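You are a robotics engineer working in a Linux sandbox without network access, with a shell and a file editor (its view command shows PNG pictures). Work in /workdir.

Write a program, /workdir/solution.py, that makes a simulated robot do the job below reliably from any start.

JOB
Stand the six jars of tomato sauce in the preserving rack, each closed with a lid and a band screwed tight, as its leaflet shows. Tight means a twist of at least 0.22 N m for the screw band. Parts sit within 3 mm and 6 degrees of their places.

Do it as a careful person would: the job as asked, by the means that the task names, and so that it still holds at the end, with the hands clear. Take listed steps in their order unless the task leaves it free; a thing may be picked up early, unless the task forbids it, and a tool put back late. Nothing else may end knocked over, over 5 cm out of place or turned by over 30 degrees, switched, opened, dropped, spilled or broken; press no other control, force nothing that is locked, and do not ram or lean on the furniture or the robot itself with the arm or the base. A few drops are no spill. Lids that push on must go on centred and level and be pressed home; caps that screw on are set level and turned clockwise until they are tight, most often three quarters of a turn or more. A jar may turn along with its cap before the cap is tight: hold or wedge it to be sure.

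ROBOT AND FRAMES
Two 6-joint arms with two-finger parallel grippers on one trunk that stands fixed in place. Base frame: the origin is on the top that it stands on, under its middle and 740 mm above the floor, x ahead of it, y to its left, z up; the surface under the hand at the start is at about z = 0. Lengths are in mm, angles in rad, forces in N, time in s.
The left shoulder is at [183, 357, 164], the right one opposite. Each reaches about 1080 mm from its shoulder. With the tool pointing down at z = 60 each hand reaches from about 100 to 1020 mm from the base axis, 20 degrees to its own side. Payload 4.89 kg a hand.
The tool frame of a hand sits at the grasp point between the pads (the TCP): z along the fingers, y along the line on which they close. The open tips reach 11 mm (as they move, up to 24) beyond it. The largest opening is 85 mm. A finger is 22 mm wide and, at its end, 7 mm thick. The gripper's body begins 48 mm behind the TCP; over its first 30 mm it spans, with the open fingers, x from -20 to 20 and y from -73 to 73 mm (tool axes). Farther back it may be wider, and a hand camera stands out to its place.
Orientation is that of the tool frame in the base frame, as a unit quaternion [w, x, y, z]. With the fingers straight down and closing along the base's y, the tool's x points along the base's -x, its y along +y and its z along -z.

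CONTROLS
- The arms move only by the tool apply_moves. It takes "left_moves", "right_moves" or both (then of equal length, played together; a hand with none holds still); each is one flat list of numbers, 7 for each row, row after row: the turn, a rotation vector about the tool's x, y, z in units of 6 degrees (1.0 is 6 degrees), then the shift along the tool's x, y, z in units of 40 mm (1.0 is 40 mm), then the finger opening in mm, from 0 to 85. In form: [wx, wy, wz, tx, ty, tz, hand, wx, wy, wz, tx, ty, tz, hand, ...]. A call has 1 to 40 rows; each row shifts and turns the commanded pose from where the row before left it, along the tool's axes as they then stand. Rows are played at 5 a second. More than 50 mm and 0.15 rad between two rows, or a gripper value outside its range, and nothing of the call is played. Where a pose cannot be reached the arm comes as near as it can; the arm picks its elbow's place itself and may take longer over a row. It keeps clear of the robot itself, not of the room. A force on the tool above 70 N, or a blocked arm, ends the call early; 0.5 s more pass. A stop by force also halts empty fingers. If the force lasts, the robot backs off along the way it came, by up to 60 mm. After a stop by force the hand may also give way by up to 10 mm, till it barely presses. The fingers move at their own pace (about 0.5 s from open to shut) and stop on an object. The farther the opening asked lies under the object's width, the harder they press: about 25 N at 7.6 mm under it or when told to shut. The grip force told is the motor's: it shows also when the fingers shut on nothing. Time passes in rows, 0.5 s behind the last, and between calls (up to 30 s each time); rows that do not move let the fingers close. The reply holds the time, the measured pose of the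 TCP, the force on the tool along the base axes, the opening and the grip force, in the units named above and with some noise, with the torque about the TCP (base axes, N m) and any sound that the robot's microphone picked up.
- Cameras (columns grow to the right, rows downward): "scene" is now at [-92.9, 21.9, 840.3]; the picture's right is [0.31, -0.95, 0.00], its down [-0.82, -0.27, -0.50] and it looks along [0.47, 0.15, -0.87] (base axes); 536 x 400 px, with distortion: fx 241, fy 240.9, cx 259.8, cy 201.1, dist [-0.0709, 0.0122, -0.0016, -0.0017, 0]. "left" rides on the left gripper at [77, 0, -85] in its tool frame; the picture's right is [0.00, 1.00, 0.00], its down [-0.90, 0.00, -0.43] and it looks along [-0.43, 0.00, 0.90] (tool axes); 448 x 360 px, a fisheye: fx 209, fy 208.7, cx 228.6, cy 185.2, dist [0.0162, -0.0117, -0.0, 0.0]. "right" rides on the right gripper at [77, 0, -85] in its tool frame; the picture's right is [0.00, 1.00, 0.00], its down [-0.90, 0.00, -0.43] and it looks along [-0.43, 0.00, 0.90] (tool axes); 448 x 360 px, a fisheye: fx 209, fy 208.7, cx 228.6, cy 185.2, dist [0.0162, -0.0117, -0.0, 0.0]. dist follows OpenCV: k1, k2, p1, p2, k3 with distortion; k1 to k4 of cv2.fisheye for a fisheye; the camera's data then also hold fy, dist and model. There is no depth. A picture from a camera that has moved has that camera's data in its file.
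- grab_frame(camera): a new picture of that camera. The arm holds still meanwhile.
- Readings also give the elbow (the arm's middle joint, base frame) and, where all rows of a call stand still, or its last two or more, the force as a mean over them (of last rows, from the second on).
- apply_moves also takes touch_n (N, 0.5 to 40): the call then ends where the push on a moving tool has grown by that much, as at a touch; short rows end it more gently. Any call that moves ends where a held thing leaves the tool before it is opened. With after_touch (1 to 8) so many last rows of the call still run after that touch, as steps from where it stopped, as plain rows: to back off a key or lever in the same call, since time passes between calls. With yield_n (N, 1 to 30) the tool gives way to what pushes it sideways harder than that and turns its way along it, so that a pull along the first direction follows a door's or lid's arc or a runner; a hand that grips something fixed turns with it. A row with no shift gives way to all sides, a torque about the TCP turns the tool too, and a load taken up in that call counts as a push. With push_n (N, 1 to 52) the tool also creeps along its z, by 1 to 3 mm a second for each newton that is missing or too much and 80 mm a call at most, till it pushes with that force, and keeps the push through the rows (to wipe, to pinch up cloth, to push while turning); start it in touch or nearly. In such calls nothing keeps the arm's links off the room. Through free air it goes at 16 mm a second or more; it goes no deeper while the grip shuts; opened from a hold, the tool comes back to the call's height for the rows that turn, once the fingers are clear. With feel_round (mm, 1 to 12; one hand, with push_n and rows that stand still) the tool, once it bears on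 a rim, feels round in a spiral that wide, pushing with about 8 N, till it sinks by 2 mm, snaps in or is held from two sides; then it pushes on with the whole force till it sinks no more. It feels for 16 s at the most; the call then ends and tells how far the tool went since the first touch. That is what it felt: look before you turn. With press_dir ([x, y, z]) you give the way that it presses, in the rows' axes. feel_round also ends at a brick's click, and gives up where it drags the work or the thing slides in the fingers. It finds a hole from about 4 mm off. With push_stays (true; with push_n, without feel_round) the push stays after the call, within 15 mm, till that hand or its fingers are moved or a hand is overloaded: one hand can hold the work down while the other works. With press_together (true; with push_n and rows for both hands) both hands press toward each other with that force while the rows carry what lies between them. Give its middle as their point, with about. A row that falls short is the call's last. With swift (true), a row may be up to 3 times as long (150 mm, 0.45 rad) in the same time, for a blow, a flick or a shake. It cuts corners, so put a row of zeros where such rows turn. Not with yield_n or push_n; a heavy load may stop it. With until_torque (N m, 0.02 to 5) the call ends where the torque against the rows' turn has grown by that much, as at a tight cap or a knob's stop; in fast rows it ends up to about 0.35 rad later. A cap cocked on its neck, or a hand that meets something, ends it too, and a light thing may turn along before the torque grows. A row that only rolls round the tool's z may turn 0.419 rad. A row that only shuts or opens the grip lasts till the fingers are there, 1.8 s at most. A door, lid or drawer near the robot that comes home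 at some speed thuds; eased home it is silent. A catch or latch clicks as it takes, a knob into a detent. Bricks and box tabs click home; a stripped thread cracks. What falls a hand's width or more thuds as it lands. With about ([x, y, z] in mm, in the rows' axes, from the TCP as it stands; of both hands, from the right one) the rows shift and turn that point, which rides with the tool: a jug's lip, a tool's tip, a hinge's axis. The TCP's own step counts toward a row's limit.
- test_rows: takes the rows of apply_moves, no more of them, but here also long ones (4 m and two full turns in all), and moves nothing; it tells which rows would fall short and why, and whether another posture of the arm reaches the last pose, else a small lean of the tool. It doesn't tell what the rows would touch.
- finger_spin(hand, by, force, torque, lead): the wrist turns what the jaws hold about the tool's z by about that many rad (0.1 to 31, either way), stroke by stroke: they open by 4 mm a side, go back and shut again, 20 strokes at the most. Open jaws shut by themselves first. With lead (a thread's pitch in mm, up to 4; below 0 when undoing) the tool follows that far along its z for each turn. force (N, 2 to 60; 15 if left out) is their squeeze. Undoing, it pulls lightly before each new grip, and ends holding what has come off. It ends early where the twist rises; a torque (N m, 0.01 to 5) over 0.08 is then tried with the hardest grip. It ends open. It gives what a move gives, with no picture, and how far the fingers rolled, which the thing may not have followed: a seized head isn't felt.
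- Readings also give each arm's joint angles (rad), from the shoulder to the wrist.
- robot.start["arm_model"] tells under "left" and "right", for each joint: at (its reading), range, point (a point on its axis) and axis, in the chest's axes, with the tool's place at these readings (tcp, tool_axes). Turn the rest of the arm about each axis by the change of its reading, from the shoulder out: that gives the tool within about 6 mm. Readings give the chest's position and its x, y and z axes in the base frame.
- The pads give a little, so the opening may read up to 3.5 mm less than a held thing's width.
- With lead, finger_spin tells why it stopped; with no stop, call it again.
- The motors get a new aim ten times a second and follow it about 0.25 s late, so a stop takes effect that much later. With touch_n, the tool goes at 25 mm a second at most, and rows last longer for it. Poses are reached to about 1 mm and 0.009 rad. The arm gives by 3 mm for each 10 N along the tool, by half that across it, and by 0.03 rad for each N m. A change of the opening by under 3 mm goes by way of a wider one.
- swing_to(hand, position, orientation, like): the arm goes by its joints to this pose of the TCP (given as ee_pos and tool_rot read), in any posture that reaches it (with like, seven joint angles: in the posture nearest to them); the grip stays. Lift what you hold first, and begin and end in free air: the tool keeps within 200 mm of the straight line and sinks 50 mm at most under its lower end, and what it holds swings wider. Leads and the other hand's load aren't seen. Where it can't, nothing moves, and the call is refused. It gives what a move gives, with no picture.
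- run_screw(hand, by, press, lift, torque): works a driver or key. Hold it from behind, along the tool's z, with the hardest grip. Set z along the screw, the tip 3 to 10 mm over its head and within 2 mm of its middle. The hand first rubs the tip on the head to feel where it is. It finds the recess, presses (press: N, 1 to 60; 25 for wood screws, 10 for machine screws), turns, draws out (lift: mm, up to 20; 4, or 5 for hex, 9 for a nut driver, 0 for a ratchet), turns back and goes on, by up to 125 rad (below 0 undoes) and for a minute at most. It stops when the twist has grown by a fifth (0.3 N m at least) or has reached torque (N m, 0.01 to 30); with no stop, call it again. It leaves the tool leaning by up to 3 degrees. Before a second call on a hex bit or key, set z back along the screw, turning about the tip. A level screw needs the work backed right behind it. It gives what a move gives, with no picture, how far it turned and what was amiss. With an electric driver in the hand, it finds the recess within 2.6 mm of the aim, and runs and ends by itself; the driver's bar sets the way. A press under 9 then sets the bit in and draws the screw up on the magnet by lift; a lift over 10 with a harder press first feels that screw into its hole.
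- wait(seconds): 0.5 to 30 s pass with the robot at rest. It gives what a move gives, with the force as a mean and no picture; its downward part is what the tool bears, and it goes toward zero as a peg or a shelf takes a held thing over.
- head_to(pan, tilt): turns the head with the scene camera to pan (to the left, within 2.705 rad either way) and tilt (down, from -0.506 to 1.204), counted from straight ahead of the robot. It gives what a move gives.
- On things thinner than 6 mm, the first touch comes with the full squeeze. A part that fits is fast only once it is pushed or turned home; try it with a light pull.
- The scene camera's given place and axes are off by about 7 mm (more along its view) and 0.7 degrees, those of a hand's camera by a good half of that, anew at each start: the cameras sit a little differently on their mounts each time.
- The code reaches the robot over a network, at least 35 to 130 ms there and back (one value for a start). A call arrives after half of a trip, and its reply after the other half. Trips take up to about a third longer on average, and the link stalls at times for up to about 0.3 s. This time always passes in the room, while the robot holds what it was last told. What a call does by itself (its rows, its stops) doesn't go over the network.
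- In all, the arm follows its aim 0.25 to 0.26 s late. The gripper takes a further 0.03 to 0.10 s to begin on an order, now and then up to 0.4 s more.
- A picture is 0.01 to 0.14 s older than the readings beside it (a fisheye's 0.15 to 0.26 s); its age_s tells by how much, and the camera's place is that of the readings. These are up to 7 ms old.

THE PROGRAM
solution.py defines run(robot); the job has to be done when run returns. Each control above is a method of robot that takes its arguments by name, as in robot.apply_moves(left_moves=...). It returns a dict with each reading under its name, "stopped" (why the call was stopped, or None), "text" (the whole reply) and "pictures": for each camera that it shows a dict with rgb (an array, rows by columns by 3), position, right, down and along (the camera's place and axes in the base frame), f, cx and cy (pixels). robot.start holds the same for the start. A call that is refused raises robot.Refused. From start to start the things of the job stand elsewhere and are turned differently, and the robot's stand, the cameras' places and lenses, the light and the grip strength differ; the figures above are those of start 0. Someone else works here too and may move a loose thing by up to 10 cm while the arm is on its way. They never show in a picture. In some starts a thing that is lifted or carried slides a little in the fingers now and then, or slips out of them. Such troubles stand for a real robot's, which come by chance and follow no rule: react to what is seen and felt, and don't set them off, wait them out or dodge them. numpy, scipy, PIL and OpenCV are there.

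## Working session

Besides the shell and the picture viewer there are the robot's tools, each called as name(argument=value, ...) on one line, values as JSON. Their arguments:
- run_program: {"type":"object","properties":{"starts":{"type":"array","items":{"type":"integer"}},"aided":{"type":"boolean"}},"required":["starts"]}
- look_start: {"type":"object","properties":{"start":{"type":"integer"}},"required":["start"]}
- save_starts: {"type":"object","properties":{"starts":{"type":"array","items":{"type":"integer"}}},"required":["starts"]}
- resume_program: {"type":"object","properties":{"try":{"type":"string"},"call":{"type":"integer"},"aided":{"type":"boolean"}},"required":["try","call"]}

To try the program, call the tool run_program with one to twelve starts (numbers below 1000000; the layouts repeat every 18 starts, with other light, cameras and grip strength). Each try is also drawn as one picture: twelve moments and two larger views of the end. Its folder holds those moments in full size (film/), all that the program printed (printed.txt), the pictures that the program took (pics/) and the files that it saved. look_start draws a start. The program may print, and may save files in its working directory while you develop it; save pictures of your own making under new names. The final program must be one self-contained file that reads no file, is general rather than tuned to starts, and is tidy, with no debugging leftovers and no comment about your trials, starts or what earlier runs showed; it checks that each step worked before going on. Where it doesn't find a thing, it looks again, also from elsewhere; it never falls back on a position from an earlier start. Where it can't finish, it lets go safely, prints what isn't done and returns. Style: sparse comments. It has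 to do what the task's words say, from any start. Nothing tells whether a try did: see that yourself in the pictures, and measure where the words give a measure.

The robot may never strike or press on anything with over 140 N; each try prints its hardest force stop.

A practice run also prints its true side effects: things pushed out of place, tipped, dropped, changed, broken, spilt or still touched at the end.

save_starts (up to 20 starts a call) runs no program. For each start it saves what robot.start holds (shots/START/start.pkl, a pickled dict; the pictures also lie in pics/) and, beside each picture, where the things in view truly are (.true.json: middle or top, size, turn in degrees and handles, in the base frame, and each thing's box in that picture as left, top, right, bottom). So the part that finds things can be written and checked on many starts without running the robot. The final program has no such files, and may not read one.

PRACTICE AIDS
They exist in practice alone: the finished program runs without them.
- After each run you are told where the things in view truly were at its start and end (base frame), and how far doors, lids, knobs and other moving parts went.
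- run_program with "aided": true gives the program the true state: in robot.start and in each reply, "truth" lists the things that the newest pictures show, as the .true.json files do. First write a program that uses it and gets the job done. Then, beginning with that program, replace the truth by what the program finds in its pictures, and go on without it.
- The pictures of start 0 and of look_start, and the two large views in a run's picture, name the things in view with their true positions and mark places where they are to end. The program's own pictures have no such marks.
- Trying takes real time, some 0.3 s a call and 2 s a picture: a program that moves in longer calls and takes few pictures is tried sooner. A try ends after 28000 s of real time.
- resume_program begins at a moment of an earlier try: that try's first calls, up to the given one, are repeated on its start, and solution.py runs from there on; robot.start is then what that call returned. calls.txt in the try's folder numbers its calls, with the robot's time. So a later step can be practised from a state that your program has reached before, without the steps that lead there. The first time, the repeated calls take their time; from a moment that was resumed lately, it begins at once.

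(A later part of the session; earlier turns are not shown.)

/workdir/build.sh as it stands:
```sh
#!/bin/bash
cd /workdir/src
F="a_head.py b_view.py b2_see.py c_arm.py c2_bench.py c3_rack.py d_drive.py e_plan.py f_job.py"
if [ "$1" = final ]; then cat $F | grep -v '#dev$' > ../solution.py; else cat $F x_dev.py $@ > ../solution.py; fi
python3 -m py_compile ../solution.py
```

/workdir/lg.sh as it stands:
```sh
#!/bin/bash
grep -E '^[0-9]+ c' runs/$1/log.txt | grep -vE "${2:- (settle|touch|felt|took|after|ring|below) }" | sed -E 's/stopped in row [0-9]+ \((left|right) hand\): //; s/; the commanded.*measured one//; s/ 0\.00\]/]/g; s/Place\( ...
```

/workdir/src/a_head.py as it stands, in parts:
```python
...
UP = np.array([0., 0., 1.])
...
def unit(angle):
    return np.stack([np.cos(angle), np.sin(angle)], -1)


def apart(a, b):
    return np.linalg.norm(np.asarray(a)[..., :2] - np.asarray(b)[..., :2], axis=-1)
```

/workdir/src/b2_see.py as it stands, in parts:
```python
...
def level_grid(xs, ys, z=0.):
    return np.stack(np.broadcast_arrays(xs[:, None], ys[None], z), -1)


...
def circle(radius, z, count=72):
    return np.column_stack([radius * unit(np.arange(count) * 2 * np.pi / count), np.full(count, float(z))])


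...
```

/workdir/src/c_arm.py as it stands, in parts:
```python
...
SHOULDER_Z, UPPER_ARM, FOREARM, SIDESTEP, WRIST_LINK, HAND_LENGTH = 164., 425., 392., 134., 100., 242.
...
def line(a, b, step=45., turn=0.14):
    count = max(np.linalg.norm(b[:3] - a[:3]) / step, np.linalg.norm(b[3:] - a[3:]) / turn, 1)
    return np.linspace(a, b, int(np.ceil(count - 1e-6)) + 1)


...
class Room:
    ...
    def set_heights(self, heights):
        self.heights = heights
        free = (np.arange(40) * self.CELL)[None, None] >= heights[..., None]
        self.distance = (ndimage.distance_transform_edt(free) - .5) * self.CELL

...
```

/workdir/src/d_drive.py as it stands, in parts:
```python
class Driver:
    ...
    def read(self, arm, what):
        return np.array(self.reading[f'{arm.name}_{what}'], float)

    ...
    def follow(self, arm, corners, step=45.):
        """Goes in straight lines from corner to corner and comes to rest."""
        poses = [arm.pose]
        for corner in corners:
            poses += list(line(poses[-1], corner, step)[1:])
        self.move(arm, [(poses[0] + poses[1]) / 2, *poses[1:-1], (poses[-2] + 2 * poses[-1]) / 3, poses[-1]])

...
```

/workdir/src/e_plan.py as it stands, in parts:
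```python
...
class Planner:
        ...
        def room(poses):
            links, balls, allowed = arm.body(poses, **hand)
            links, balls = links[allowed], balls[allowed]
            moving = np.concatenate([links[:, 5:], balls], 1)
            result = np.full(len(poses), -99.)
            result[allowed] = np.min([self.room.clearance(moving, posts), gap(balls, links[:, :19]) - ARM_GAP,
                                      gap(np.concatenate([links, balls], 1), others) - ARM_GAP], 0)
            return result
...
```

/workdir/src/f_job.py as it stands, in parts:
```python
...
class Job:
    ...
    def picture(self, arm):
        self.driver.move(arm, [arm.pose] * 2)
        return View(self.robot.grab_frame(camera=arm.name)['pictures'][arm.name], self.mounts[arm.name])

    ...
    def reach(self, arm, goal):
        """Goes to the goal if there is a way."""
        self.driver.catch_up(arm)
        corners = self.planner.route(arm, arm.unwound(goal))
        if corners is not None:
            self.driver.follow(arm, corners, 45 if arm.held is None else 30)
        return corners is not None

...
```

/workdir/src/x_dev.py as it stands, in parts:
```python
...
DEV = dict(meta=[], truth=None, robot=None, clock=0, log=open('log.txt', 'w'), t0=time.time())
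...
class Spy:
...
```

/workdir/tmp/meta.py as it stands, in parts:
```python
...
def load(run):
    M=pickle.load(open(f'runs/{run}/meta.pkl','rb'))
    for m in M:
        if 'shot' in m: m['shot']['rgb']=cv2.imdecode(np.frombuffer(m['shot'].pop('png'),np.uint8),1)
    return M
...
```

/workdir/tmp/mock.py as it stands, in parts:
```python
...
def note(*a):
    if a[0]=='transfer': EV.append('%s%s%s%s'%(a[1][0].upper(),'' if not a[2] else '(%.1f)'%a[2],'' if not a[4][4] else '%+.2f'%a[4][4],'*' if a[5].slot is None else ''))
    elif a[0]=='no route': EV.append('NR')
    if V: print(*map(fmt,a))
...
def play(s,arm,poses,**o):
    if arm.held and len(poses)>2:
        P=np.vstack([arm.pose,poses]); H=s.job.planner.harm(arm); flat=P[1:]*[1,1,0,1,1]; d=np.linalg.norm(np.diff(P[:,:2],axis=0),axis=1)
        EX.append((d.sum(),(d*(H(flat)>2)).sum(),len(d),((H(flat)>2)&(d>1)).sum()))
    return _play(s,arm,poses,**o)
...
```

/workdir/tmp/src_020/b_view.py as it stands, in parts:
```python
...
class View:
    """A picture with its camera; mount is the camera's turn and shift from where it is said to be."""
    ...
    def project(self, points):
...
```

```bash
cd /workdir; ./lg.sh 024_start37 " (settle|felt|after|ring|below|twist|touch|locate) " | cut -c1-200 | grep -B24 -A12 -m1 "TROUBLE"; echo; ./lg.sh 024_start42 " (settle|felt|after|ring|below|twist|touch) " | cut -c1-170 | grep -B12 -A10 -m1 "not where it was put"; ./lg.sh 024_start48 " (settle) " | grep -B6 -A3 -E "84 N|missed" | cut -c1-170; grep -h " last " runs/024*/log.txt | awk '{k=$5; s=$9+0; if(!(k in m)||s<m[k])m[k]=s} END{for(k in m)print k,m[k]}'; grep -h " last " runs/024*/log.txt | awk '$9<0.3'
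```

```text
473 c365 p43 pick lid [400.41 -144.97] [-1.40 0.00] 0.719 [0.01 0.03]
477 c370 p44 last lid [0.30 0.00] 0.826 [0.31 0.03]
483 c375 p44 took 43 29.8 [-0.20 -0.20 0.30] [-3.19 0.00 30.27]
491 c380 p45 measure 0.0274 0.631 [-1.40 3.30]
491 c380 p45 seat 3 [123.30 236.80 97.91 -2.26 0.25] [56.42 224.53 117.91 -2.26 0.25] ([-1.40 3.30] [-1.11 0.72])
498 c386 p45 lowered -0.0178 [-0.59 -0.13 -0.02]
504 c390 p45 lid pressed 0.617
505 c391 p45 transfer left 0 4.36 [412.06 341.12 34.00 0.26] [242.99, 255.09 slot=1)
512 c395 p46 pick band [412.06 341.12] [-0.70 -0.50] 0.802 [0.36 -0.38]
516 c400 p47 last band [0.00 0.70] 0.787 [0.36 0.32]
519 c403 p47 took 51.4 29.6 [-0.20 -0.10 1.20] [-0.29 -0.00 34.20]
525 c408 p48 measure 0.000271 0.512 [1.90 -1.10]
525 c408 p48 seat 1 [242.99 255.09 103.00 1.67] [281.61 311.06 131.00 1.67] ([1.90 -1.10] [0.89 -1.01])
532 c413 p48 lowered -0.399 [-0.22 0.30 -0.40]
535 c414 p48 started [244.50 254.00 101.50 -0.74] 88.3 [0.00 1.40 4.40] [-0.01 0.03 0.01]
543 c420 p49 measure 0.0535 0.476 [1.20 -0.20]
543 c420 p49 band seen 1 ([1.20 -0.20] [1.83 -0.44])
548 c425 p49 band top 88.6 5.8 [-0.33 -1.06]
553 c426 p49 ran 6.05 [244.80 252.30 109.00] [-3.70 1.60 7.10] [0.19 0.09 0.06]
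560 c431 p50 measure 0.043 0.498 [0.20 0.00]
560 c431 p50 band seen 1 ([0.20] [1.03 -0.44])
566 c436 p50 band top 85.5 5.8 [-0.33 -0.66]
577 c442 p50 STOPPED the held thing left the tool
577 c443 p50 STOPPED the held thing left the tool
577 c443 p50 TROUBLE the left arm was stopped: the held thing left the tool
590 c451 p51 STOPPED the arm was blocked (upper arm on something outside)
590 c451 p51 TROUBLE the left arm was stopped: the arm was blocked (upper arm on something outside)
597 c457 p52 STOPPED the arm was blocked (upper arm on something outside)
597 c457 p52 TROUBLE the left arm was stopped: the arm was blocked (upper arm on something outside)
637 c490 p60 survey 8 840.0 790.0 [191.25 214.92] -26 (0 0 5) [-0.01 0.01 -0.01 1.46 -2.87 2.17] [-0.01 0.01 -0.00 -1.02 -0.92 3.40]
646 c496 p61 measure 0.0747 0.588 [0.30 3.10]
646 c496 p61 band seen 1 ([0.30 3.10] [0.34 1.33])
652 c501 p61 band top 85.2 3.74 [-0.24 0.47]
665 c508 p61 STOPPED the held thing left the tool
670 c513 p62 measure 0.101 0.492 [-1.10 -0.50]
670 c513 p62 band seen 1 ([-1.10 -0.50] [0.24 1.83])
673 c516 p62 band top 85.3 3.74 [0.16 -1.13]

991 c743 p83 last band [0.00 0.50] 0.866 None
998 c749 p83 took 50.5 33.7 [0.30 0.10 1.00] [-7.79 -0.00 32.54]
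1009 c755 p83 transfer left 0 7.82 [311.06 -210.70 34.00 0.52] [389.23,   4.85 slot=1)
1014 c759 p84 pick band [311.06 -210.70] [-0.90 0.30] 0.822 None
1018 c764 p85 last band [0.20 0.70] 0.822 None
1025 c770 p85 took 50.4 33.7 [0.30 -0.80 -0.60] [0.40 -0.00 34.90]
1032 c775 p86 measure 0.0143 0.588 [-3.70 2.80]
1032 c775 p86 seat 1 [389.23 4.85 103.00 0.18] [401.91 71.66 131.00 0.18] ([-2.84 1.91] [-0.61 0.77])
1040 c782 p86 lowered 5.2 [0.12 0.26 5.20]
1044 c783 p86 started [387.30 6.80 108.20 -2.22 -0.00] 94.3 [0.90 -0.40 5.90] [-0.15 -0.02 -0.01]
1053 c789 p87 measure 0.0381 0.196 [2.40 0.90]
1053 c789 p87 band seen 1 False
1053 c789 p87 TROUBLE a band is not where it was put
1100 c824 p95 locate 3.8 0.516 3.43 (0.202 0.38 0.241 0.196 0.245 0.179)
1100 c824 p95 survey 8 540.0 790.0 [381.92 -63.82] 26.5 (0 0 0) [-0.00 0.01 -0.00 -1.14 -1.84 -5.68] [-0.01 0.00 0.00 1.18 -3.36 -2.88]
1110 c830 p96 measure 0.0752 0.207 [3.50 4.40]
1110 c830 p96 band seen 1 False
1110 c830 p96 TROUBLE a band is not where it was put
1160 c868 p105 locate 2.05 0.531 2.43 (0.146 0.439 0.113 0.167 0.188 0.147)
1160 c868 p105 survey 9 540.0 790.0 [383.56 -63.44] 26 (0 0 0) [-0.00 0.01 -0.00 -1.14 -1.84 -5.68] [-0.01 0.00 0.00 1.18 -3.36 -2.88]
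1169 c874 p106 measure 0.0791 0.15 [1.40 4.90]
1169 c874 p106 band seen 1 False
1169 c874 p106 TROUBLE a band is not where it was put
303 c260 p31 touch T [367.20 -5.30 107.10] [0.80 -0.80 1.30]
303 c260 p31 lid pressed 0.6
304 c261 p31 transfer left 0 5.16 [274.27 -257.15 30.50 -1.05] [249.51,  14.62 slot=3)
308 c265 p32 pick lid [274.27 -257.15] [0.20 0.50] 0.773 [0.47 0.35]
312 c270 p33 last lid [0.20 -0.50] 0.816 [0.67 -0.15]
316 c274 p33 took 29.2 0 [-0.10 0.20 0.10] [0.40 -0.00 30.60]
319 c276 p33 TROUBLE the fingers have missed a lid
362 c311 p41 locate 3.24 0.656 3.48 (0.199 0.212 0.363 0.332 0.191 0.225)
362 c311 p41 survey 8 640.0 790.0 [311.77 36.37] 22 (0 4 6) [-0.00 0.00 0.01 0.58 -0.20 6.42] [-0.00 -0.00 0.00 -1.78 2.84 8.54]
362 c311 p41 transfer right 0 4.29 [147.44 -129.85 30.50 0.79] [248.26,  10.71 slot=3)
--
758 c617 p69 twist 35 0 [0.06 0.18 0.01] [-4.30 2.20 33.50] [323.90 102.90 108.50] 29.5
760 c618 p69 twist 52 0 [0.15 0.24 0.04] [-5.90 5.20 52.10] [323.70 102.40 108.30] 29.7
762 c619 p69 twist 52 0.3 [0.00 0.26 0.04] [-4.60 2.70 51.70] [323.90 102.70 107.80] 30.9
764 c620 p69 twist 52 0.3 [0.07 0.23 0.22] [-4.50 1.60 52.70] [323.30 103.10 107.60] 31.1
765 c621 p69 twist 52 0.3 [0.05 -0.06 0.27] [-2.50 1.00 49.40] [322.70 103.90 107.70] 30.4
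767 c622 p69 twist 52 0.3 [0.31 0.30 0.16] [0.40 2.30 45.80] [323.70 103.50 107.00] 33.7
768 c623 p69 STOPPED the force on the tool passed its limit at 84 N (the readings are from after the stop)
768 c623 p69 twist 52 0.3 [0.06 0.20 0.01] [-0.50 0.20 10.10] [323.50 103.70 108.80] 27
775 c629 p70 measure 0.0555 0.522 [-0.70 -0.20]
775 c629 p70 band seen 1 ([-0.70 -0.20] [-0.89 -0.80])
jar 0.0895
lid 0.735
band 0.73
188 c150 p21 last jar [-9.20 6.20 0.00] 0.0895 None
```

View /workdir/runs/024_start37/film.png

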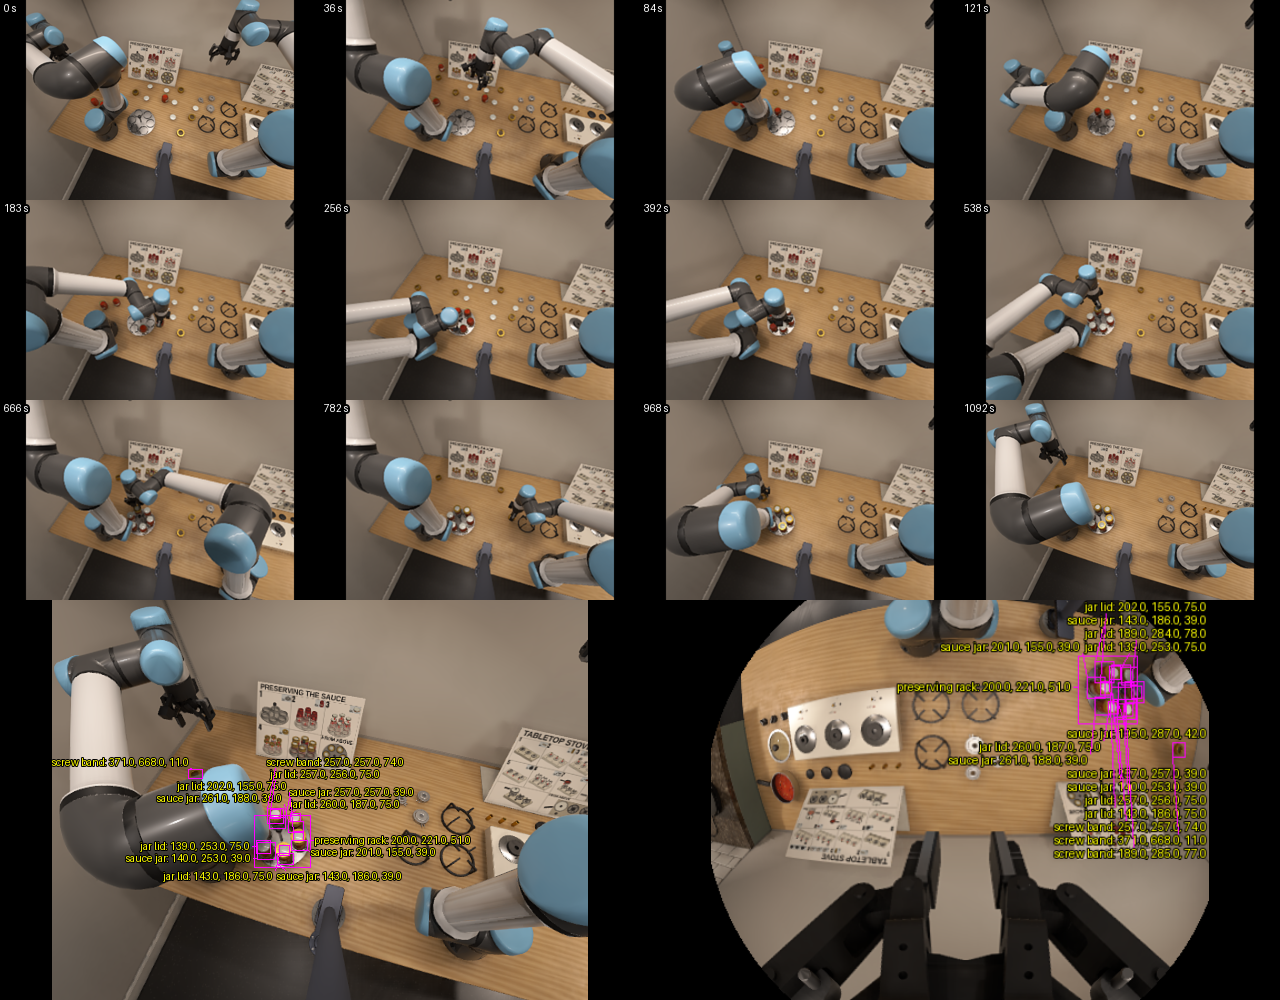

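```bash
cd /workdir && cat > src/x_base.py <<'E'

def make_job(robot, walls=(840, 790)):
    spy = Spy(robot); spy.start = dict(robot.start)
    spy.start.setdefault('arm_model', {'left': {'point': [[60, 420, 0]]}, 'right': {'point': [[60, -420, 0]]}})
    job = Job(spy); job.room.left_wall, job.room.back_wall = walls
    job.room.set_heights(np.where(level_grid(Room.X, Room.Y)[..., 0] > 420, 240., 110.))
    for arm in job.driver.arms: arm.opening = float(np.clip(job.driver.read(arm, 'opening'), 0, 85))
    return job
def run(robot):
    try: experiment(robot)
    except Exception: print(traceback.format_exc()[-900:])
    finally: pickle.dump(DEV['meta'], open('meta.pkl', 'wb'))
E
cat > src/x_exp.py <<'E'
def experiment(robot):
    job = make_job(robot); L, R = job.driver.arms
    print(robot.start['left_joint angles'], robot.start['left_ee_pos'], robot.start['left_elbow'])
    for pose in ([330, 60, 170, 2.2, -.9], [250, 30, 170, 1.9, -.9], [390, 200, 170, 2.6, -.9]):
        if job.reach(R, np.array(pose, float)): job.picture(R)
        else: print('no', pose)
E
./build.sh x_base.py x_exp.py; grep -E "STOPPED the arm|blocked|transfer|survey" runs/024_start37/log.txt | grep -v TROUBLE | cut -c1-125 | tail -32
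```

```text
41 c34 p7 survey 8 840.0 790.0 [188.38 215.51 0.00] -25 (6 6 6) [-0.01 0.01 -0.00 2.54 -2.62 2.64] [-0.01 0.00 0.00 -0.38 0.4
41 c34 p7 transfer right 0 3.31 [408.15 97.39 62.00 0.79 0.00] Place(at=array([244.5, 254.8,   0. ]), slot=1)
74 c61 p10 transfer left 0 5.96 [323.35 557.81 62.00 0.26 0.00] Place(at=array([250.97, 187.26,   0.  ]), slot=0)
114 c93 p13 transfer left 0 4.67 [232.04 604.53 62.00 2.09 0.00] Place(at=array([132.07, 176.02,   0.  ]), slot=4)
155 c122 p16 transfer left 0 8.26 [618.83 556.09 62.00 1.05 0.00] Place(at=array([194.35, 146.87,   0.  ]), slot=5)
194 c150 p19 transfer left 0 5.42 [277.68 437.59 61.63 2.09 -0.25] Place(at=array([183.11, 283.35,   0.  ]), slot=2)
226 c176 p22 transfer left 0 10.5 [227.40 519.43 61.63 0.00 0.25] Place(at=array([127.1 , 242.96,   0.  ]), slot=3)
262 c203 p25 transfer left 0 3.6 [382.04 238.22 30.50 -0.26 0.00] Place(at=array([249.87, 185.96,   0.  ]), slot=0)
296 c233 p28 transfer left 0 4.16 [282.48 5.24 30.50 -0.79 0.00] Place(at=array([193.75, 146.87,   0.  ]), slot=5)
328 c263 p31 transfer left 0 4.62 [502.10 246.19 30.50 0.00 0.00] Place(at=array([245.1, 253.7,   0. ]), slot=1)
364 c295 p34 transfer left 0 5.2 [406.38 18.88 30.50 -0.52 0.00] Place(at=array([133.37, 176.22,   0.  ]), slot=4)
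397 c322 p37 transfer left 0 6.51 [495.44 106.75 29.91 -0.26 -0.25] Place(at=array([182.51, 283.05,   0.  ]), slot=2)
466 c361 p42 transfer left 0 7.08 [404.48 -147.32 29.91 -0.52 0.25] Place(at=array([126.29, 240.42,   0.  ]), slot=3)
505 c391 p45 transfer left 0 4.36 [412.06 341.12 34.00 0.26 0.00] Place(at=array([242.99, 255.09,   0.  ]), slot=1)
590 c451 p51 STOPPED stopped in row 10 (left hand): the arm was blocked (upper arm on something outside); the commanded pose 
597 c457 p52 STOPPED stopped in row 12 (left hand): the arm was blocked (upper arm on something outside); the commanded pose 
637 c490 p60 survey 8 840.0 790.0 [191.25 214.92 0.00] -26 (0 0 5) [-0.01 0.01 -0.01 1.46 -2.87 2.17] [-0.01 0.01 -0.00 -1.02
690 c526 p62 transfer right 0 5.19 [182.59 -68.71 34.00 0.79 0.00] Place(at=array([252.02, 187.5 ,   0.  ]), slot=0)
775 c585 p67 transfer right 0 5.76 [317.36 -128.71 34.00 1.31 0.00] Place(at=array([198.03, 150.89,   0.  ]), slot=5)
860 c648 p73 transfer left 0 7.74 [536.35 -7.66 34.00 -1.31 0.00] Place(at=array([134.66, 180.72,   0.  ]), slot=4)
942 c706 p78 transfer left 0 3.34 [519.68 544.27 34.00 1.05 0.00] Place(at=array([320., 400.,   0.]), slot=None)
974 c727 p80 transfer right -0.9 12.2 [319.59 400.32 34.00 1.05 0.00] Place(at=array([189.07, 282.96,   0.  ]), slot=2)
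1070 c794 p86 transfer left 0 4.89 [371.10 666.93 34.00 1.05 0.00] Place(at=array([320., 400.,   0.]), slot=None)
1084 c798 p86 STOPPED stopped in row 16 (left hand): the arm was blocked (upper arm on something outside); the commanded pose
1087 c801 p86 STOPPED stopped in row 5 (left hand): the arm was blocked (upper arm on something outside); the commanded pose 
1088 c803 p86 STOPPED stopped in row 2 (left hand): the arm was blocked (upper arm on something outside); the commanded pose 
1089 c805 p86 STOPPED stopped in row 2 (left hand): the arm was blocked (upper arm on something outside); the commanded pose 
1091 c807 p86 STOPPED stopped in row 2 (left hand): the arm was blocked (upper arm on something outside); the commanded pose 
1092 c809 p86 STOPPED stopped in row 2 (left hand): the arm was blocked (upper arm on something outside); the commanded pose 
```

resume_program(try="024_start37", call=451, aided=true)

```text
start 37: the program ran to its end; ended at 596 s after 4 calls; force stops 0; side effects: cn lid2 is still touched; picture: runs/025_start37/film.png
truly, at the start (base frame, mm): preserving rack middle [187.0, 215.0, 52.0], turned 35.0 degrees; sauce jar middle [275.0, 441.0, 35.0], turned -90.0 degrees; jar lid middle [381.0, 239.0, 8.0], turned -155.0 degrees; sauce jar middle [322.0, 559.0, 35.0], turned -32.0 degrees; jar lid middle [399.0, -145.0, 8.0], turned -96.0 degrees; sauce jar middle [407.0, 97.0, 35.0], turned 10.0 degrees; jar lid middle [499.0, 106.0, 8.0], turned -156.0 degrees; sauce jar middle [231.0, 606.0, 35.0], turned 178.0 degrees; jar lid middle [281.0, 5.0, 8.0], turned -54.0 degrees; sauce jar middle [224.0, 520.0, 35.0], turned -114.0 degrees; jar lid middle [501.0, 246.0, 8.0], turned 6.0 degrees; sauce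 jar middle [618.0, 557.0, 35.0], turned -8.0 degrees; jar lid middle [405.0, 19.0, 8.0], turned -38.0 degrees; screw band middle [411.0, 341.0, 11.0], turned 154.0 degrees; screw band middle [371.0, 668.0, 11.0], turned -47.0 degrees; screw band middle [519.0, 545.0, 11.0], turned -123.0 degrees
truly, at the end (base frame, mm): preserving rack middle [189.0, 216.0, 52.0], turned 35.0 degrees; sauce jar middle [186.0, 285.0, 40.0], turned -83.0 degrees; jar lid middle [251.0, 186.0, 76.0], turned -166.0 degrees; sauce jar middle [252.0, 186.0, 39.0], turned -103.0 degrees; jar lid middle [127.0, 244.0, 76.0], turned 163.0 degrees; sauce jar middle [246.0, 255.0, 39.0], turned 1.0 degrees; jar lid middle [187.0, 287.0, 76.0], turned -3.0 degrees; sauce jar middle [135.0, 176.0, 39.0], turned -74.0 degrees; jar lid middle [195.0, 147.0, 76.0], turned -94.0 degrees; sauce jar middle [127.0, 244.0, 39.0], turned 116.0 degrees; jar lid middle [247.0, 255.0, 75.0], turned 42.0 degrees; sauce jar middle [196.0, 147.0, 39.0], turned -154.0 degrees; jar lid middle [135.0, 176.0, 76.0], turned -169.0 degrees; screw band middle [246.0, 255.0, 75.0], turned 135.0 degrees; screw band middle [371.0, 668.0, 11.0], turned -47.0 degrees; screw band middle [519.0, 545.0, 11.0], turned -123.0 degrees
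[-0.646, -0.026, 0.0, 1.585, 1.326, 1.761, -0.677] [451.2, 603.6, 339.9] [55.0, 409.9, 590.2]
no [330, 60, 170, 2.2, -0.9]
no [390, 200, 170, 2.6, -0.9]
```

```bash
cd /workdir && ./build.sh && cat > tmp/t14.py <<'E'
import sys; sys.path.insert(0,'tmp'); import pk; from pk import *
M=load('025_start37'); m=M[0]; v=View(m['shot'],np.array([-0.01,0,0,-1,-.9,3.4])); S=4
b=.646; ah=np.r_[unit(b),0]; inw=np.r_[unit(b-np.pi/2),0]; sh=np.array([60,420,164.])
c=v.project(sh+150*inw-30*UP).astype(int); x0,y0=max(c[0]-130,0),max(c[1]-110,0)
im=cv2.resize(v.rgb[y0:y0+200,x0:x0+260],None,fx=S,fy=S,interpolation=cv2.INTER_CUBIC); im=(255*(im/255.)**.6).astype(np.uint8)
for off,r,col in ((100,66,(0,255,0)),(160,66,(0,255,0)),(160,82,(255,255,0))):
    a=np.linspace(0,2*np.pi,50)[:,None]; P=sh+off*inw+r*(np.cos(a)*ah+np.sin(a)*UP)
    for p in (v.project(P)-[x0,y0]+.5)*S: cv2.circle(im,tuple(p.astype(int)),1,col)
cv2.imwrite('tmp/m1.png',im[...,::-1]); print(v.position)
E
python3 tmp/t14.py
```

```text
[285.1 -77.4 163. ]
```

View /workdir/tmp/m1.png

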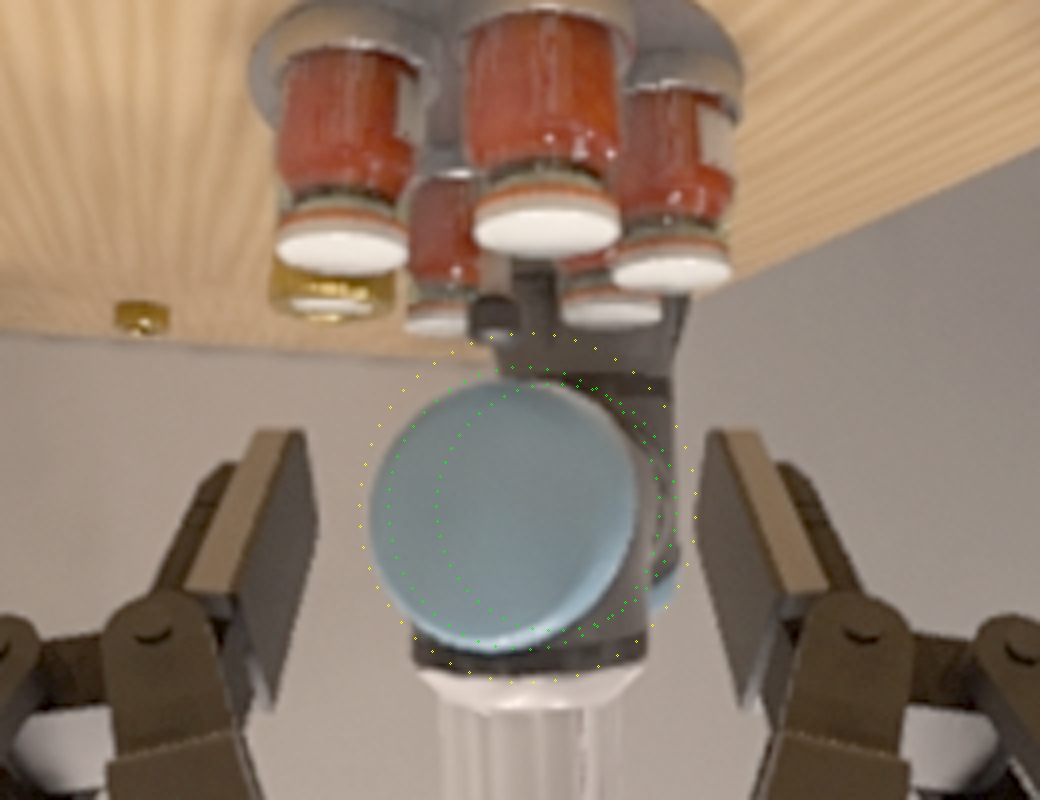

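```bash
cd /workdir && python3 - <<'E'
import json,glob,numpy as np
for n in range(18):
    T=[t for f in glob.glob(f'shots/{n}/pics/*.true.json') for t in (lambda d:d if isinstance(d,list) else d.get('things',d))(json.load(open(f)))]
    r=[t for t in T if 'rack' in t['name']]
    if r:
        c=np.array(r[0].get('centre',r[0].get('middle'))[:2]); s=c+68.5*np.stack([np.cos(a:=np.radians(r[0]['yaw'])+np.arange(6)*np.pi/3),np.sin(a)],1)
        print(n,c,*[np.sort(np.linalg.norm(s-b,axis=1))[:2].round() for b in([60,420],[60,-420])])
    else: print(n,'?')
E
cat > src/x_exp.py <<'E'
def experiment(robot):
    job = make_job(robot); L, R = job.driver.arms; d = job.driver
    def pose(b, r, z): return np.array([*(L.base[:2] + r * unit(b) + SIDESTEP * unit(b - np.pi / 2)), z, b, 0])
    def show(tag):
        T = job.robot.grab_frame(camera='right')['truth']
        near = lambda n, p: min([t for t in T if n in t['name']], key=lambda t: apart(t['centre'], p))
        note(tag, d.read(L, 'joint angles')[:2], *[(t['centre'], t.get('tilt')) for t in (near('lid', [183, 283]), near('lid', [127, 243]), near('rack', [0, 0]))])
    d.follow(L, [pose(.4, 430, 340)]); 
    print(job.reach(R, np.array([300, 60, 230, 2.1, -.3])))
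    for r, z in ((700, 300), (600, 300), (300, 500), (250, 680), (450, 340)):
        d.follow(L, [pose(b, *((430, 340) if r == 700 else last)) for b in (.3, .0)]); d.follow(L, [pose(0, r, z)]); last = r, z
        for b in np.arange(.12, .86, .08):
            s = d.play(L, line(L.pose, pose(b, r, z), 12)[1:]); show('r%d b%.2f %s' % (r, b, s and 'STOP'))
            if s: break
E
./build.sh x_base.py x_exp.py
```

```text
0 [381. 253.] [293. 329.] [686. 688.]
1 [187. 215.] [183. 188.] [582. 600.]
2 [310. -51.] [467. 488.] [380. 399.]
3 [305. -11.] [432. 445.] [414. 426.]
4 [272.  79.] [340. 349.] [477. 493.]
5 [376. 443.] [260. 260.] [857. 864.]
6 [383. -65.] [520. 530.] [417. 428.]
7 [304. 143.] [310. 313.] [554. 557.]
8 [224. 170.] [236. 251.] [545. 572.]
9 [335.  36.] [408. 423.] [472. 477.]
10 [333.  50.] [395. 413.] [481. 490.]
11 [390.  60.] [424. 439.] [521. 528.]
12 [311.  36.] [394. 411.] [457. 470.]
13 [367. 249.] [283. 317.] [672. 684.]
14 [284. 142.] [292. 310.] [540. 556.]
15 [377.  50.] [420. 445.] [506. 512.]
16 [359. -48.] [490. 507.] [419. 420.]
17 [297.  92.] [341. 356.] [500. 514.]
```

resume_program(try="024_start37", call=451, aided=true)

```text
start 37: the program ran to its end; ended at 606 s after 10 calls; force stops 2, the hardest at 70 N; side effects: none; picture: runs/026_start37/film.png
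truly, at the start (base frame, mm): preserving rack middle [187.0, 215.0, 52.0], turned 35.0 degrees; sauce jar middle [275.0, 441.0, 35.0], turned -90.0 degrees; jar lid middle [381.0, 239.0, 8.0], turned -155.0 degrees; sauce jar middle [322.0, 559.0, 35.0], turned -32.0 degrees; jar lid middle [399.0, -145.0, 8.0], turned -96.0 degrees; sauce jar middle [407.0, 97.0, 35.0], turned 10.0 degrees; jar lid middle [499.0, 106.0, 8.0], turned -156.0 degrees; sauce jar middle [231.0, 606.0, 35.0], turned 178.0 degrees; jar lid middle [281.0, 5.0, 8.0], turned -54.0 degrees; sauce jar middle [224.0, 520.0, 35.0], turned -114.0 degrees; jar lid middle [501.0, 246.0, 8.0], turned 6.0 degrees; sauce jar middle [618.0, 557.0, 35.0], turned -8.0 degrees; jar lid middle [405.0, 19.0, 8.0], turned -38.0 degrees; screw band middle [411.0, 341.0, 11.0], turned 154.0 degrees; screw band middle [371.0, 668.0, 11.0], turned -47.0 degrees; screw band middle [519.0, 545.0, 11.0], turned -123.0 degrees
truly, at the end (base frame, mm): preserving rack middle [189.0, 216.0, 52.0], turned 35.0 degrees; sauce jar middle [184.0, 283.0, 39.0], turned -84.0 degrees; jar lid middle [251.0, 186.0, 76.0], turned -166.0 degrees; sauce jar middle [251.0, 186.0, 39.0], turned -103.0 degrees; jar lid middle [126.0, 244.0, 76.0], turned 163.0 degrees; sauce jar middle [246.0, 255.0, 39.0], turned 1.0 degrees; jar lid middle [184.0, 283.0, 76.0], turned -5.0 degrees; sauce jar middle [134.0, 176.0, 39.0], turned -73.0 degrees; jar lid middle [195.0, 147.0, 76.0], turned -94.0 degrees; sauce jar middle [127.0, 243.0, 39.0], turned 116.0 degrees; jar lid middle [246.0, 255.0, 76.0], turned 43.0 degrees; sauce jar middle [196.0, 147.0, 39.0], turned -154.0 degrees; jar lid middle [135.0, 176.0, 76.0], turned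 -169.0 degrees; screw band middle [246.0, 255.0, 75.0], turned 135.0 degrees; screw band middle [371.0, 668.0, 11.0], turned -47.0 degrees; screw band middle [519.0, 545.0, 11.0], turned -123.0 degrees
True
tion.py", line 1381, in run
    try: experiment(robot)
         ~~~~~~~~~~^^^^^^^
  File "solution.py", line 1394, in experiment
    d.follow(L, [pose(b, *((430, 340) if r == 700 else last)) for b in (.3, .0)]); d.follow(L, [pose(0, r, z)]); last = r, z
    ~~~~~~~~^^^^^^^^^^^^^^^^^^^^^^^^^^^^^^^^^^^^^^^^^^^^^^^^^^^^^^^^^^^^^^^^^^^^^
  File "solution.py", line 650, in follow
    self.move(arm, [(poses[0] + poses[1]) / 2, *poses[1:-1], (poses[-2] + 2 * poses[-1]) / 3, poses[-1]])
    ~~~~~~~~~^^^^^^^^^^^^^^^^^^^^^^^^^^^^^^^^^^^^^^^^^^^^^^^^^^^^^^^^^^^^^^^^^^^^^^^^^^^^^^^^^^^^^^^^^^^^
  File "solution.py", line 643, in move
    raise Trouble(f'the {arm.name} arm was stopped: {stopped}')
<run_path>.Trouble: the left arm was stopped: stopped in row 5 (left hand): the force on the tool passed its limit at 70 N (the readings are from after the stop); the commanded pose is now the measured one
```

```bash
cd /workdir && cut -c1-170 runs/026_start37/log.txt
```

```text
603 c7 p0 r700 b0.12 None [-0.10 0.42] ((184.0 283.0 76) 0) ((126.0 244.0 76) 0) ((189.0 216.0 52) 0)
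604 c8 p0 STOPPED stopped in row 4 (left hand): the force on the tool passed its limit at 70 N (the readings are from after the stop); the commanded pose is now the measu
604 c9 p1 r700 b0.20 STOP [-0.12 0.40] ((184.0 283.0 76) 0) ((126.0 244.0 76) 0) ((189.0 216.0 52) 0)
606 c10 p1 STOPPED stopped in row 5 (left hand): the force on the tool passed its limit at 70 N (the readings are from after the stop); the commanded pose is now the meas
```

```bash
cd /workdir && wc -l src/*.py && cat build.sh && cat src/a_head.py src/d_drive.py
```

```text
   29 src/a_head.py
  215 src/b2_see.py
   51 src/b_view.py
   35 src/c2_bench.py
   87 src/c3_rack.py
  172 src/c_arm.py
  107 src/d_drive.py
  233 src/e_plan.py
  376 src/f_job.py
   12 src/x_base.py
   66 src/x_dev.py
   14 src/x_exp.py
   64 src/x_survey.py
 1461 total
#!/bin/bash
cd /workdir/src
F="a_head.py b_view.py b2_see.py c_arm.py c2_bench.py c3_rack.py d_drive.py e_plan.py f_job.py"
if [ "$1" = final ]; then cat $F | grep -v '#dev$' > ../solution.py; else cat $F x_dev.py $@ > ../solution.py; fi
python3 -m py_compile ../solution.py
"""Stands six jars in the preserving rack, lays a lid on each and screws a band down tight on it."""
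from dataclasses import dataclass
from itertools import product

import cv2
import numpy as np
from scipy import ndimage, optimize, sparse
from scipy.spatial.transform import Rotation


UP = np.array([0., 0., 1.])
SURE = .24


class Trouble(Exception):
    """A step did not work out."""


def wrap(angle, period=2 * np.pi):
    return (angle + period / 2) % period - period / 2


def unit(angle):
    return np.stack([np.cos(angle), np.sin(angle)], -1)


def apart(a, b):
    return np.linalg.norm(np.asarray(a)[..., :2] - np.asarray(b)[..., :2], axis=-1)



class Driver:
    """Moves the arms and keeps track of what they were told and where they are."""

    def __init__(self, robot):
        self.robot, self.reading = robot, dict(robot.start)
        self.arms = [Arm(name, robot.start['arm_model'][name]['point'][0]) for name in ('left', 'right')]
        for arm in self.arms:
            self.catch_up(arm)

    def other(self, arm):
        return self.arms[arm is self.arms[0]]

    def read(self, arm, what):
        return np.array(self.reading[f'{arm.name}_{what}'], float)

    def measured(self, arm):
        return self.read(arm, 'ee_pos'), Rotation.from_quat(np.roll(self.read(arm, 'tool_rot'), -1)).as_matrix()

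    def catch_up(self, arm):
        arm.aim = position, axes = self.measured(arm)
        yaw, pitch = np.arctan2(-axes[0, 1], axes[1, 1]), np.arctan2(axes[2, 0], -axes[2, 2])
        arm.pose = arm.unwound([*position, yaw, pitch])

    def rows(self, arm, poses):
        (position, axes), rows = arm.aim, []
        for pose, turned in zip(poses, frames(poses)):
            turn = Rotation.from_matrix(axes.T @ turned).as_rotvec() / np.radians(6)
            rows += [*turn, *(axes.T @ (pose[:3] - position) / 40), arm.opening]
            position, axes = pose[:3], turned
        return [round(float(value), 5) for value in rows]

    def play(self, arm, poses, **options):
        """Runs through the poses, one a row; returns why it stopped early, if it did."""
        for first in range(0, len(poses), 40):
            part = np.array(poses[first:first + 40])
            reply = self.robot.apply_moves(**{f'{arm.name}_moves': self.rows(arm, part)}, **options)
            self.reading.update(reply)
            arm.pose, arm.aim = part[-1], (part[-1, :3], frames(part[-1]))
            stopped = reply['stopped'] or next((key for key in reply if 'out of reach' in key), None)
            if stopped:
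                self.catch_up(arm)
                return stopped
        return None

    def move(self, arm, poses, **options):
        stopped = self.play(arm, poses, **options)
        # The robot takes the end of a press with the fingertips for the loss of a held thing.
        if stopped and 'left the tool' in stopped and arm.held is None:
            nearest = np.linalg.norm((poses - arm.pose) * [1, 1, 1, 200, 200], axis=1).argmin()
            stopped = self.play(arm, poses[nearest:], **options)
        if stopped:
            raise Trouble(f'the {arm.name} arm was stopped: {stopped}')

    def follow(self, arm, corners, step=45.):
        """Goes in straight lines from corner to corner and comes to rest."""
        poses = [arm.pose]
        for corner in corners:
            poses += list(line(poses[-1], corner, step)[1:])
        self.move(arm, [(poses[0] + poses[1]) / 2, *poses[1:-1], (poses[-2] + 2 * poses[-1]) / 3, poses[-1]])

    def rise(self, arm, z, step=25.):
        """Goes straight up toward z as far as the arm reaches."""
        if z > arm.pose[2] + 1:
            poses = line(arm.pose, raised(arm.pose, z - arm.pose[2]), 5)
            goal = poses[np.cumprod(arm.body(poses[1:])[2]).sum()]
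            self.follow(arm, [goal], step)

    def roll(self, arm, by, rate=.4, **options):
        turns = np.linspace(0, by, int(abs(by) / rate) + 2)
        self.move(arm, arm.pose + turns[:, None] * [0, 0, 0, 1, 0], **options)

    def grip(self, arm, opening):
        if opening != arm.opening:
            arm.opening = opening
            self.move(arm, [arm.pose])

    def settle(self, arm, pose):
        """Takes out what is left between the pose asked for and the one measured."""
        errors = []  #dev
        for _ in range(3):
            position, axes = self.measured(arm)
            errors.append(position - pose[:3])  #dev
            if apart(position, pose) < .45 and abs(position[2] - pose[2]) < .8 and np.abs(axes - frames(pose)).max() < .008:
                break
            self.catch_up(arm)
            self.move(arm, [pose, pose])
        note('settle', *errors, self.measured(arm)[0] - pose[:3])  #dev

    def touch(self, arm, z, force=4.):
        """Goes down, to z at the lowest, till it meets something; returns the height of that, or -inf."""
        met = self.play(arm, line(arm.pose, raised(arm.pose, z - arm.pose[2]), 3)[1:], touch_n=force)
        note('touch', self.reading['stopped'], self.read(arm, 'ee_pos'), self.read(arm, 'ft_force'))  #dev
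        return self.read(arm, 'ee_pos')[2] if met or self.read(arm, 'ft_force')[2] > force / 2 else -np.inf

    def feel_in(self, arm):
        """Feels round with what the hand bears on till that sinks into its opening."""
        down = [float(value) for value in -frames(arm.pose)[2]]
        self.play(arm, [arm.pose] * 3, push_n=8, feel_round=5, press_dir=down)
        note('felt', self.reading['stopped'], [v for k, v in self.reading.items() if 'first touch' in k])  #dev
        self.catch_up(arm)

    def reachable(self, arm, corners):
        poses = np.vstack([line(a, b, 150, 1.)[1:] for a, b in zip([arm.pose, *corners], corners)])
        reply = self.robot.test_rows(**{f'{arm.name}_moves': self.rows(arm, poses[:40])})
        return not any('fall short' in key for key in reply)
```

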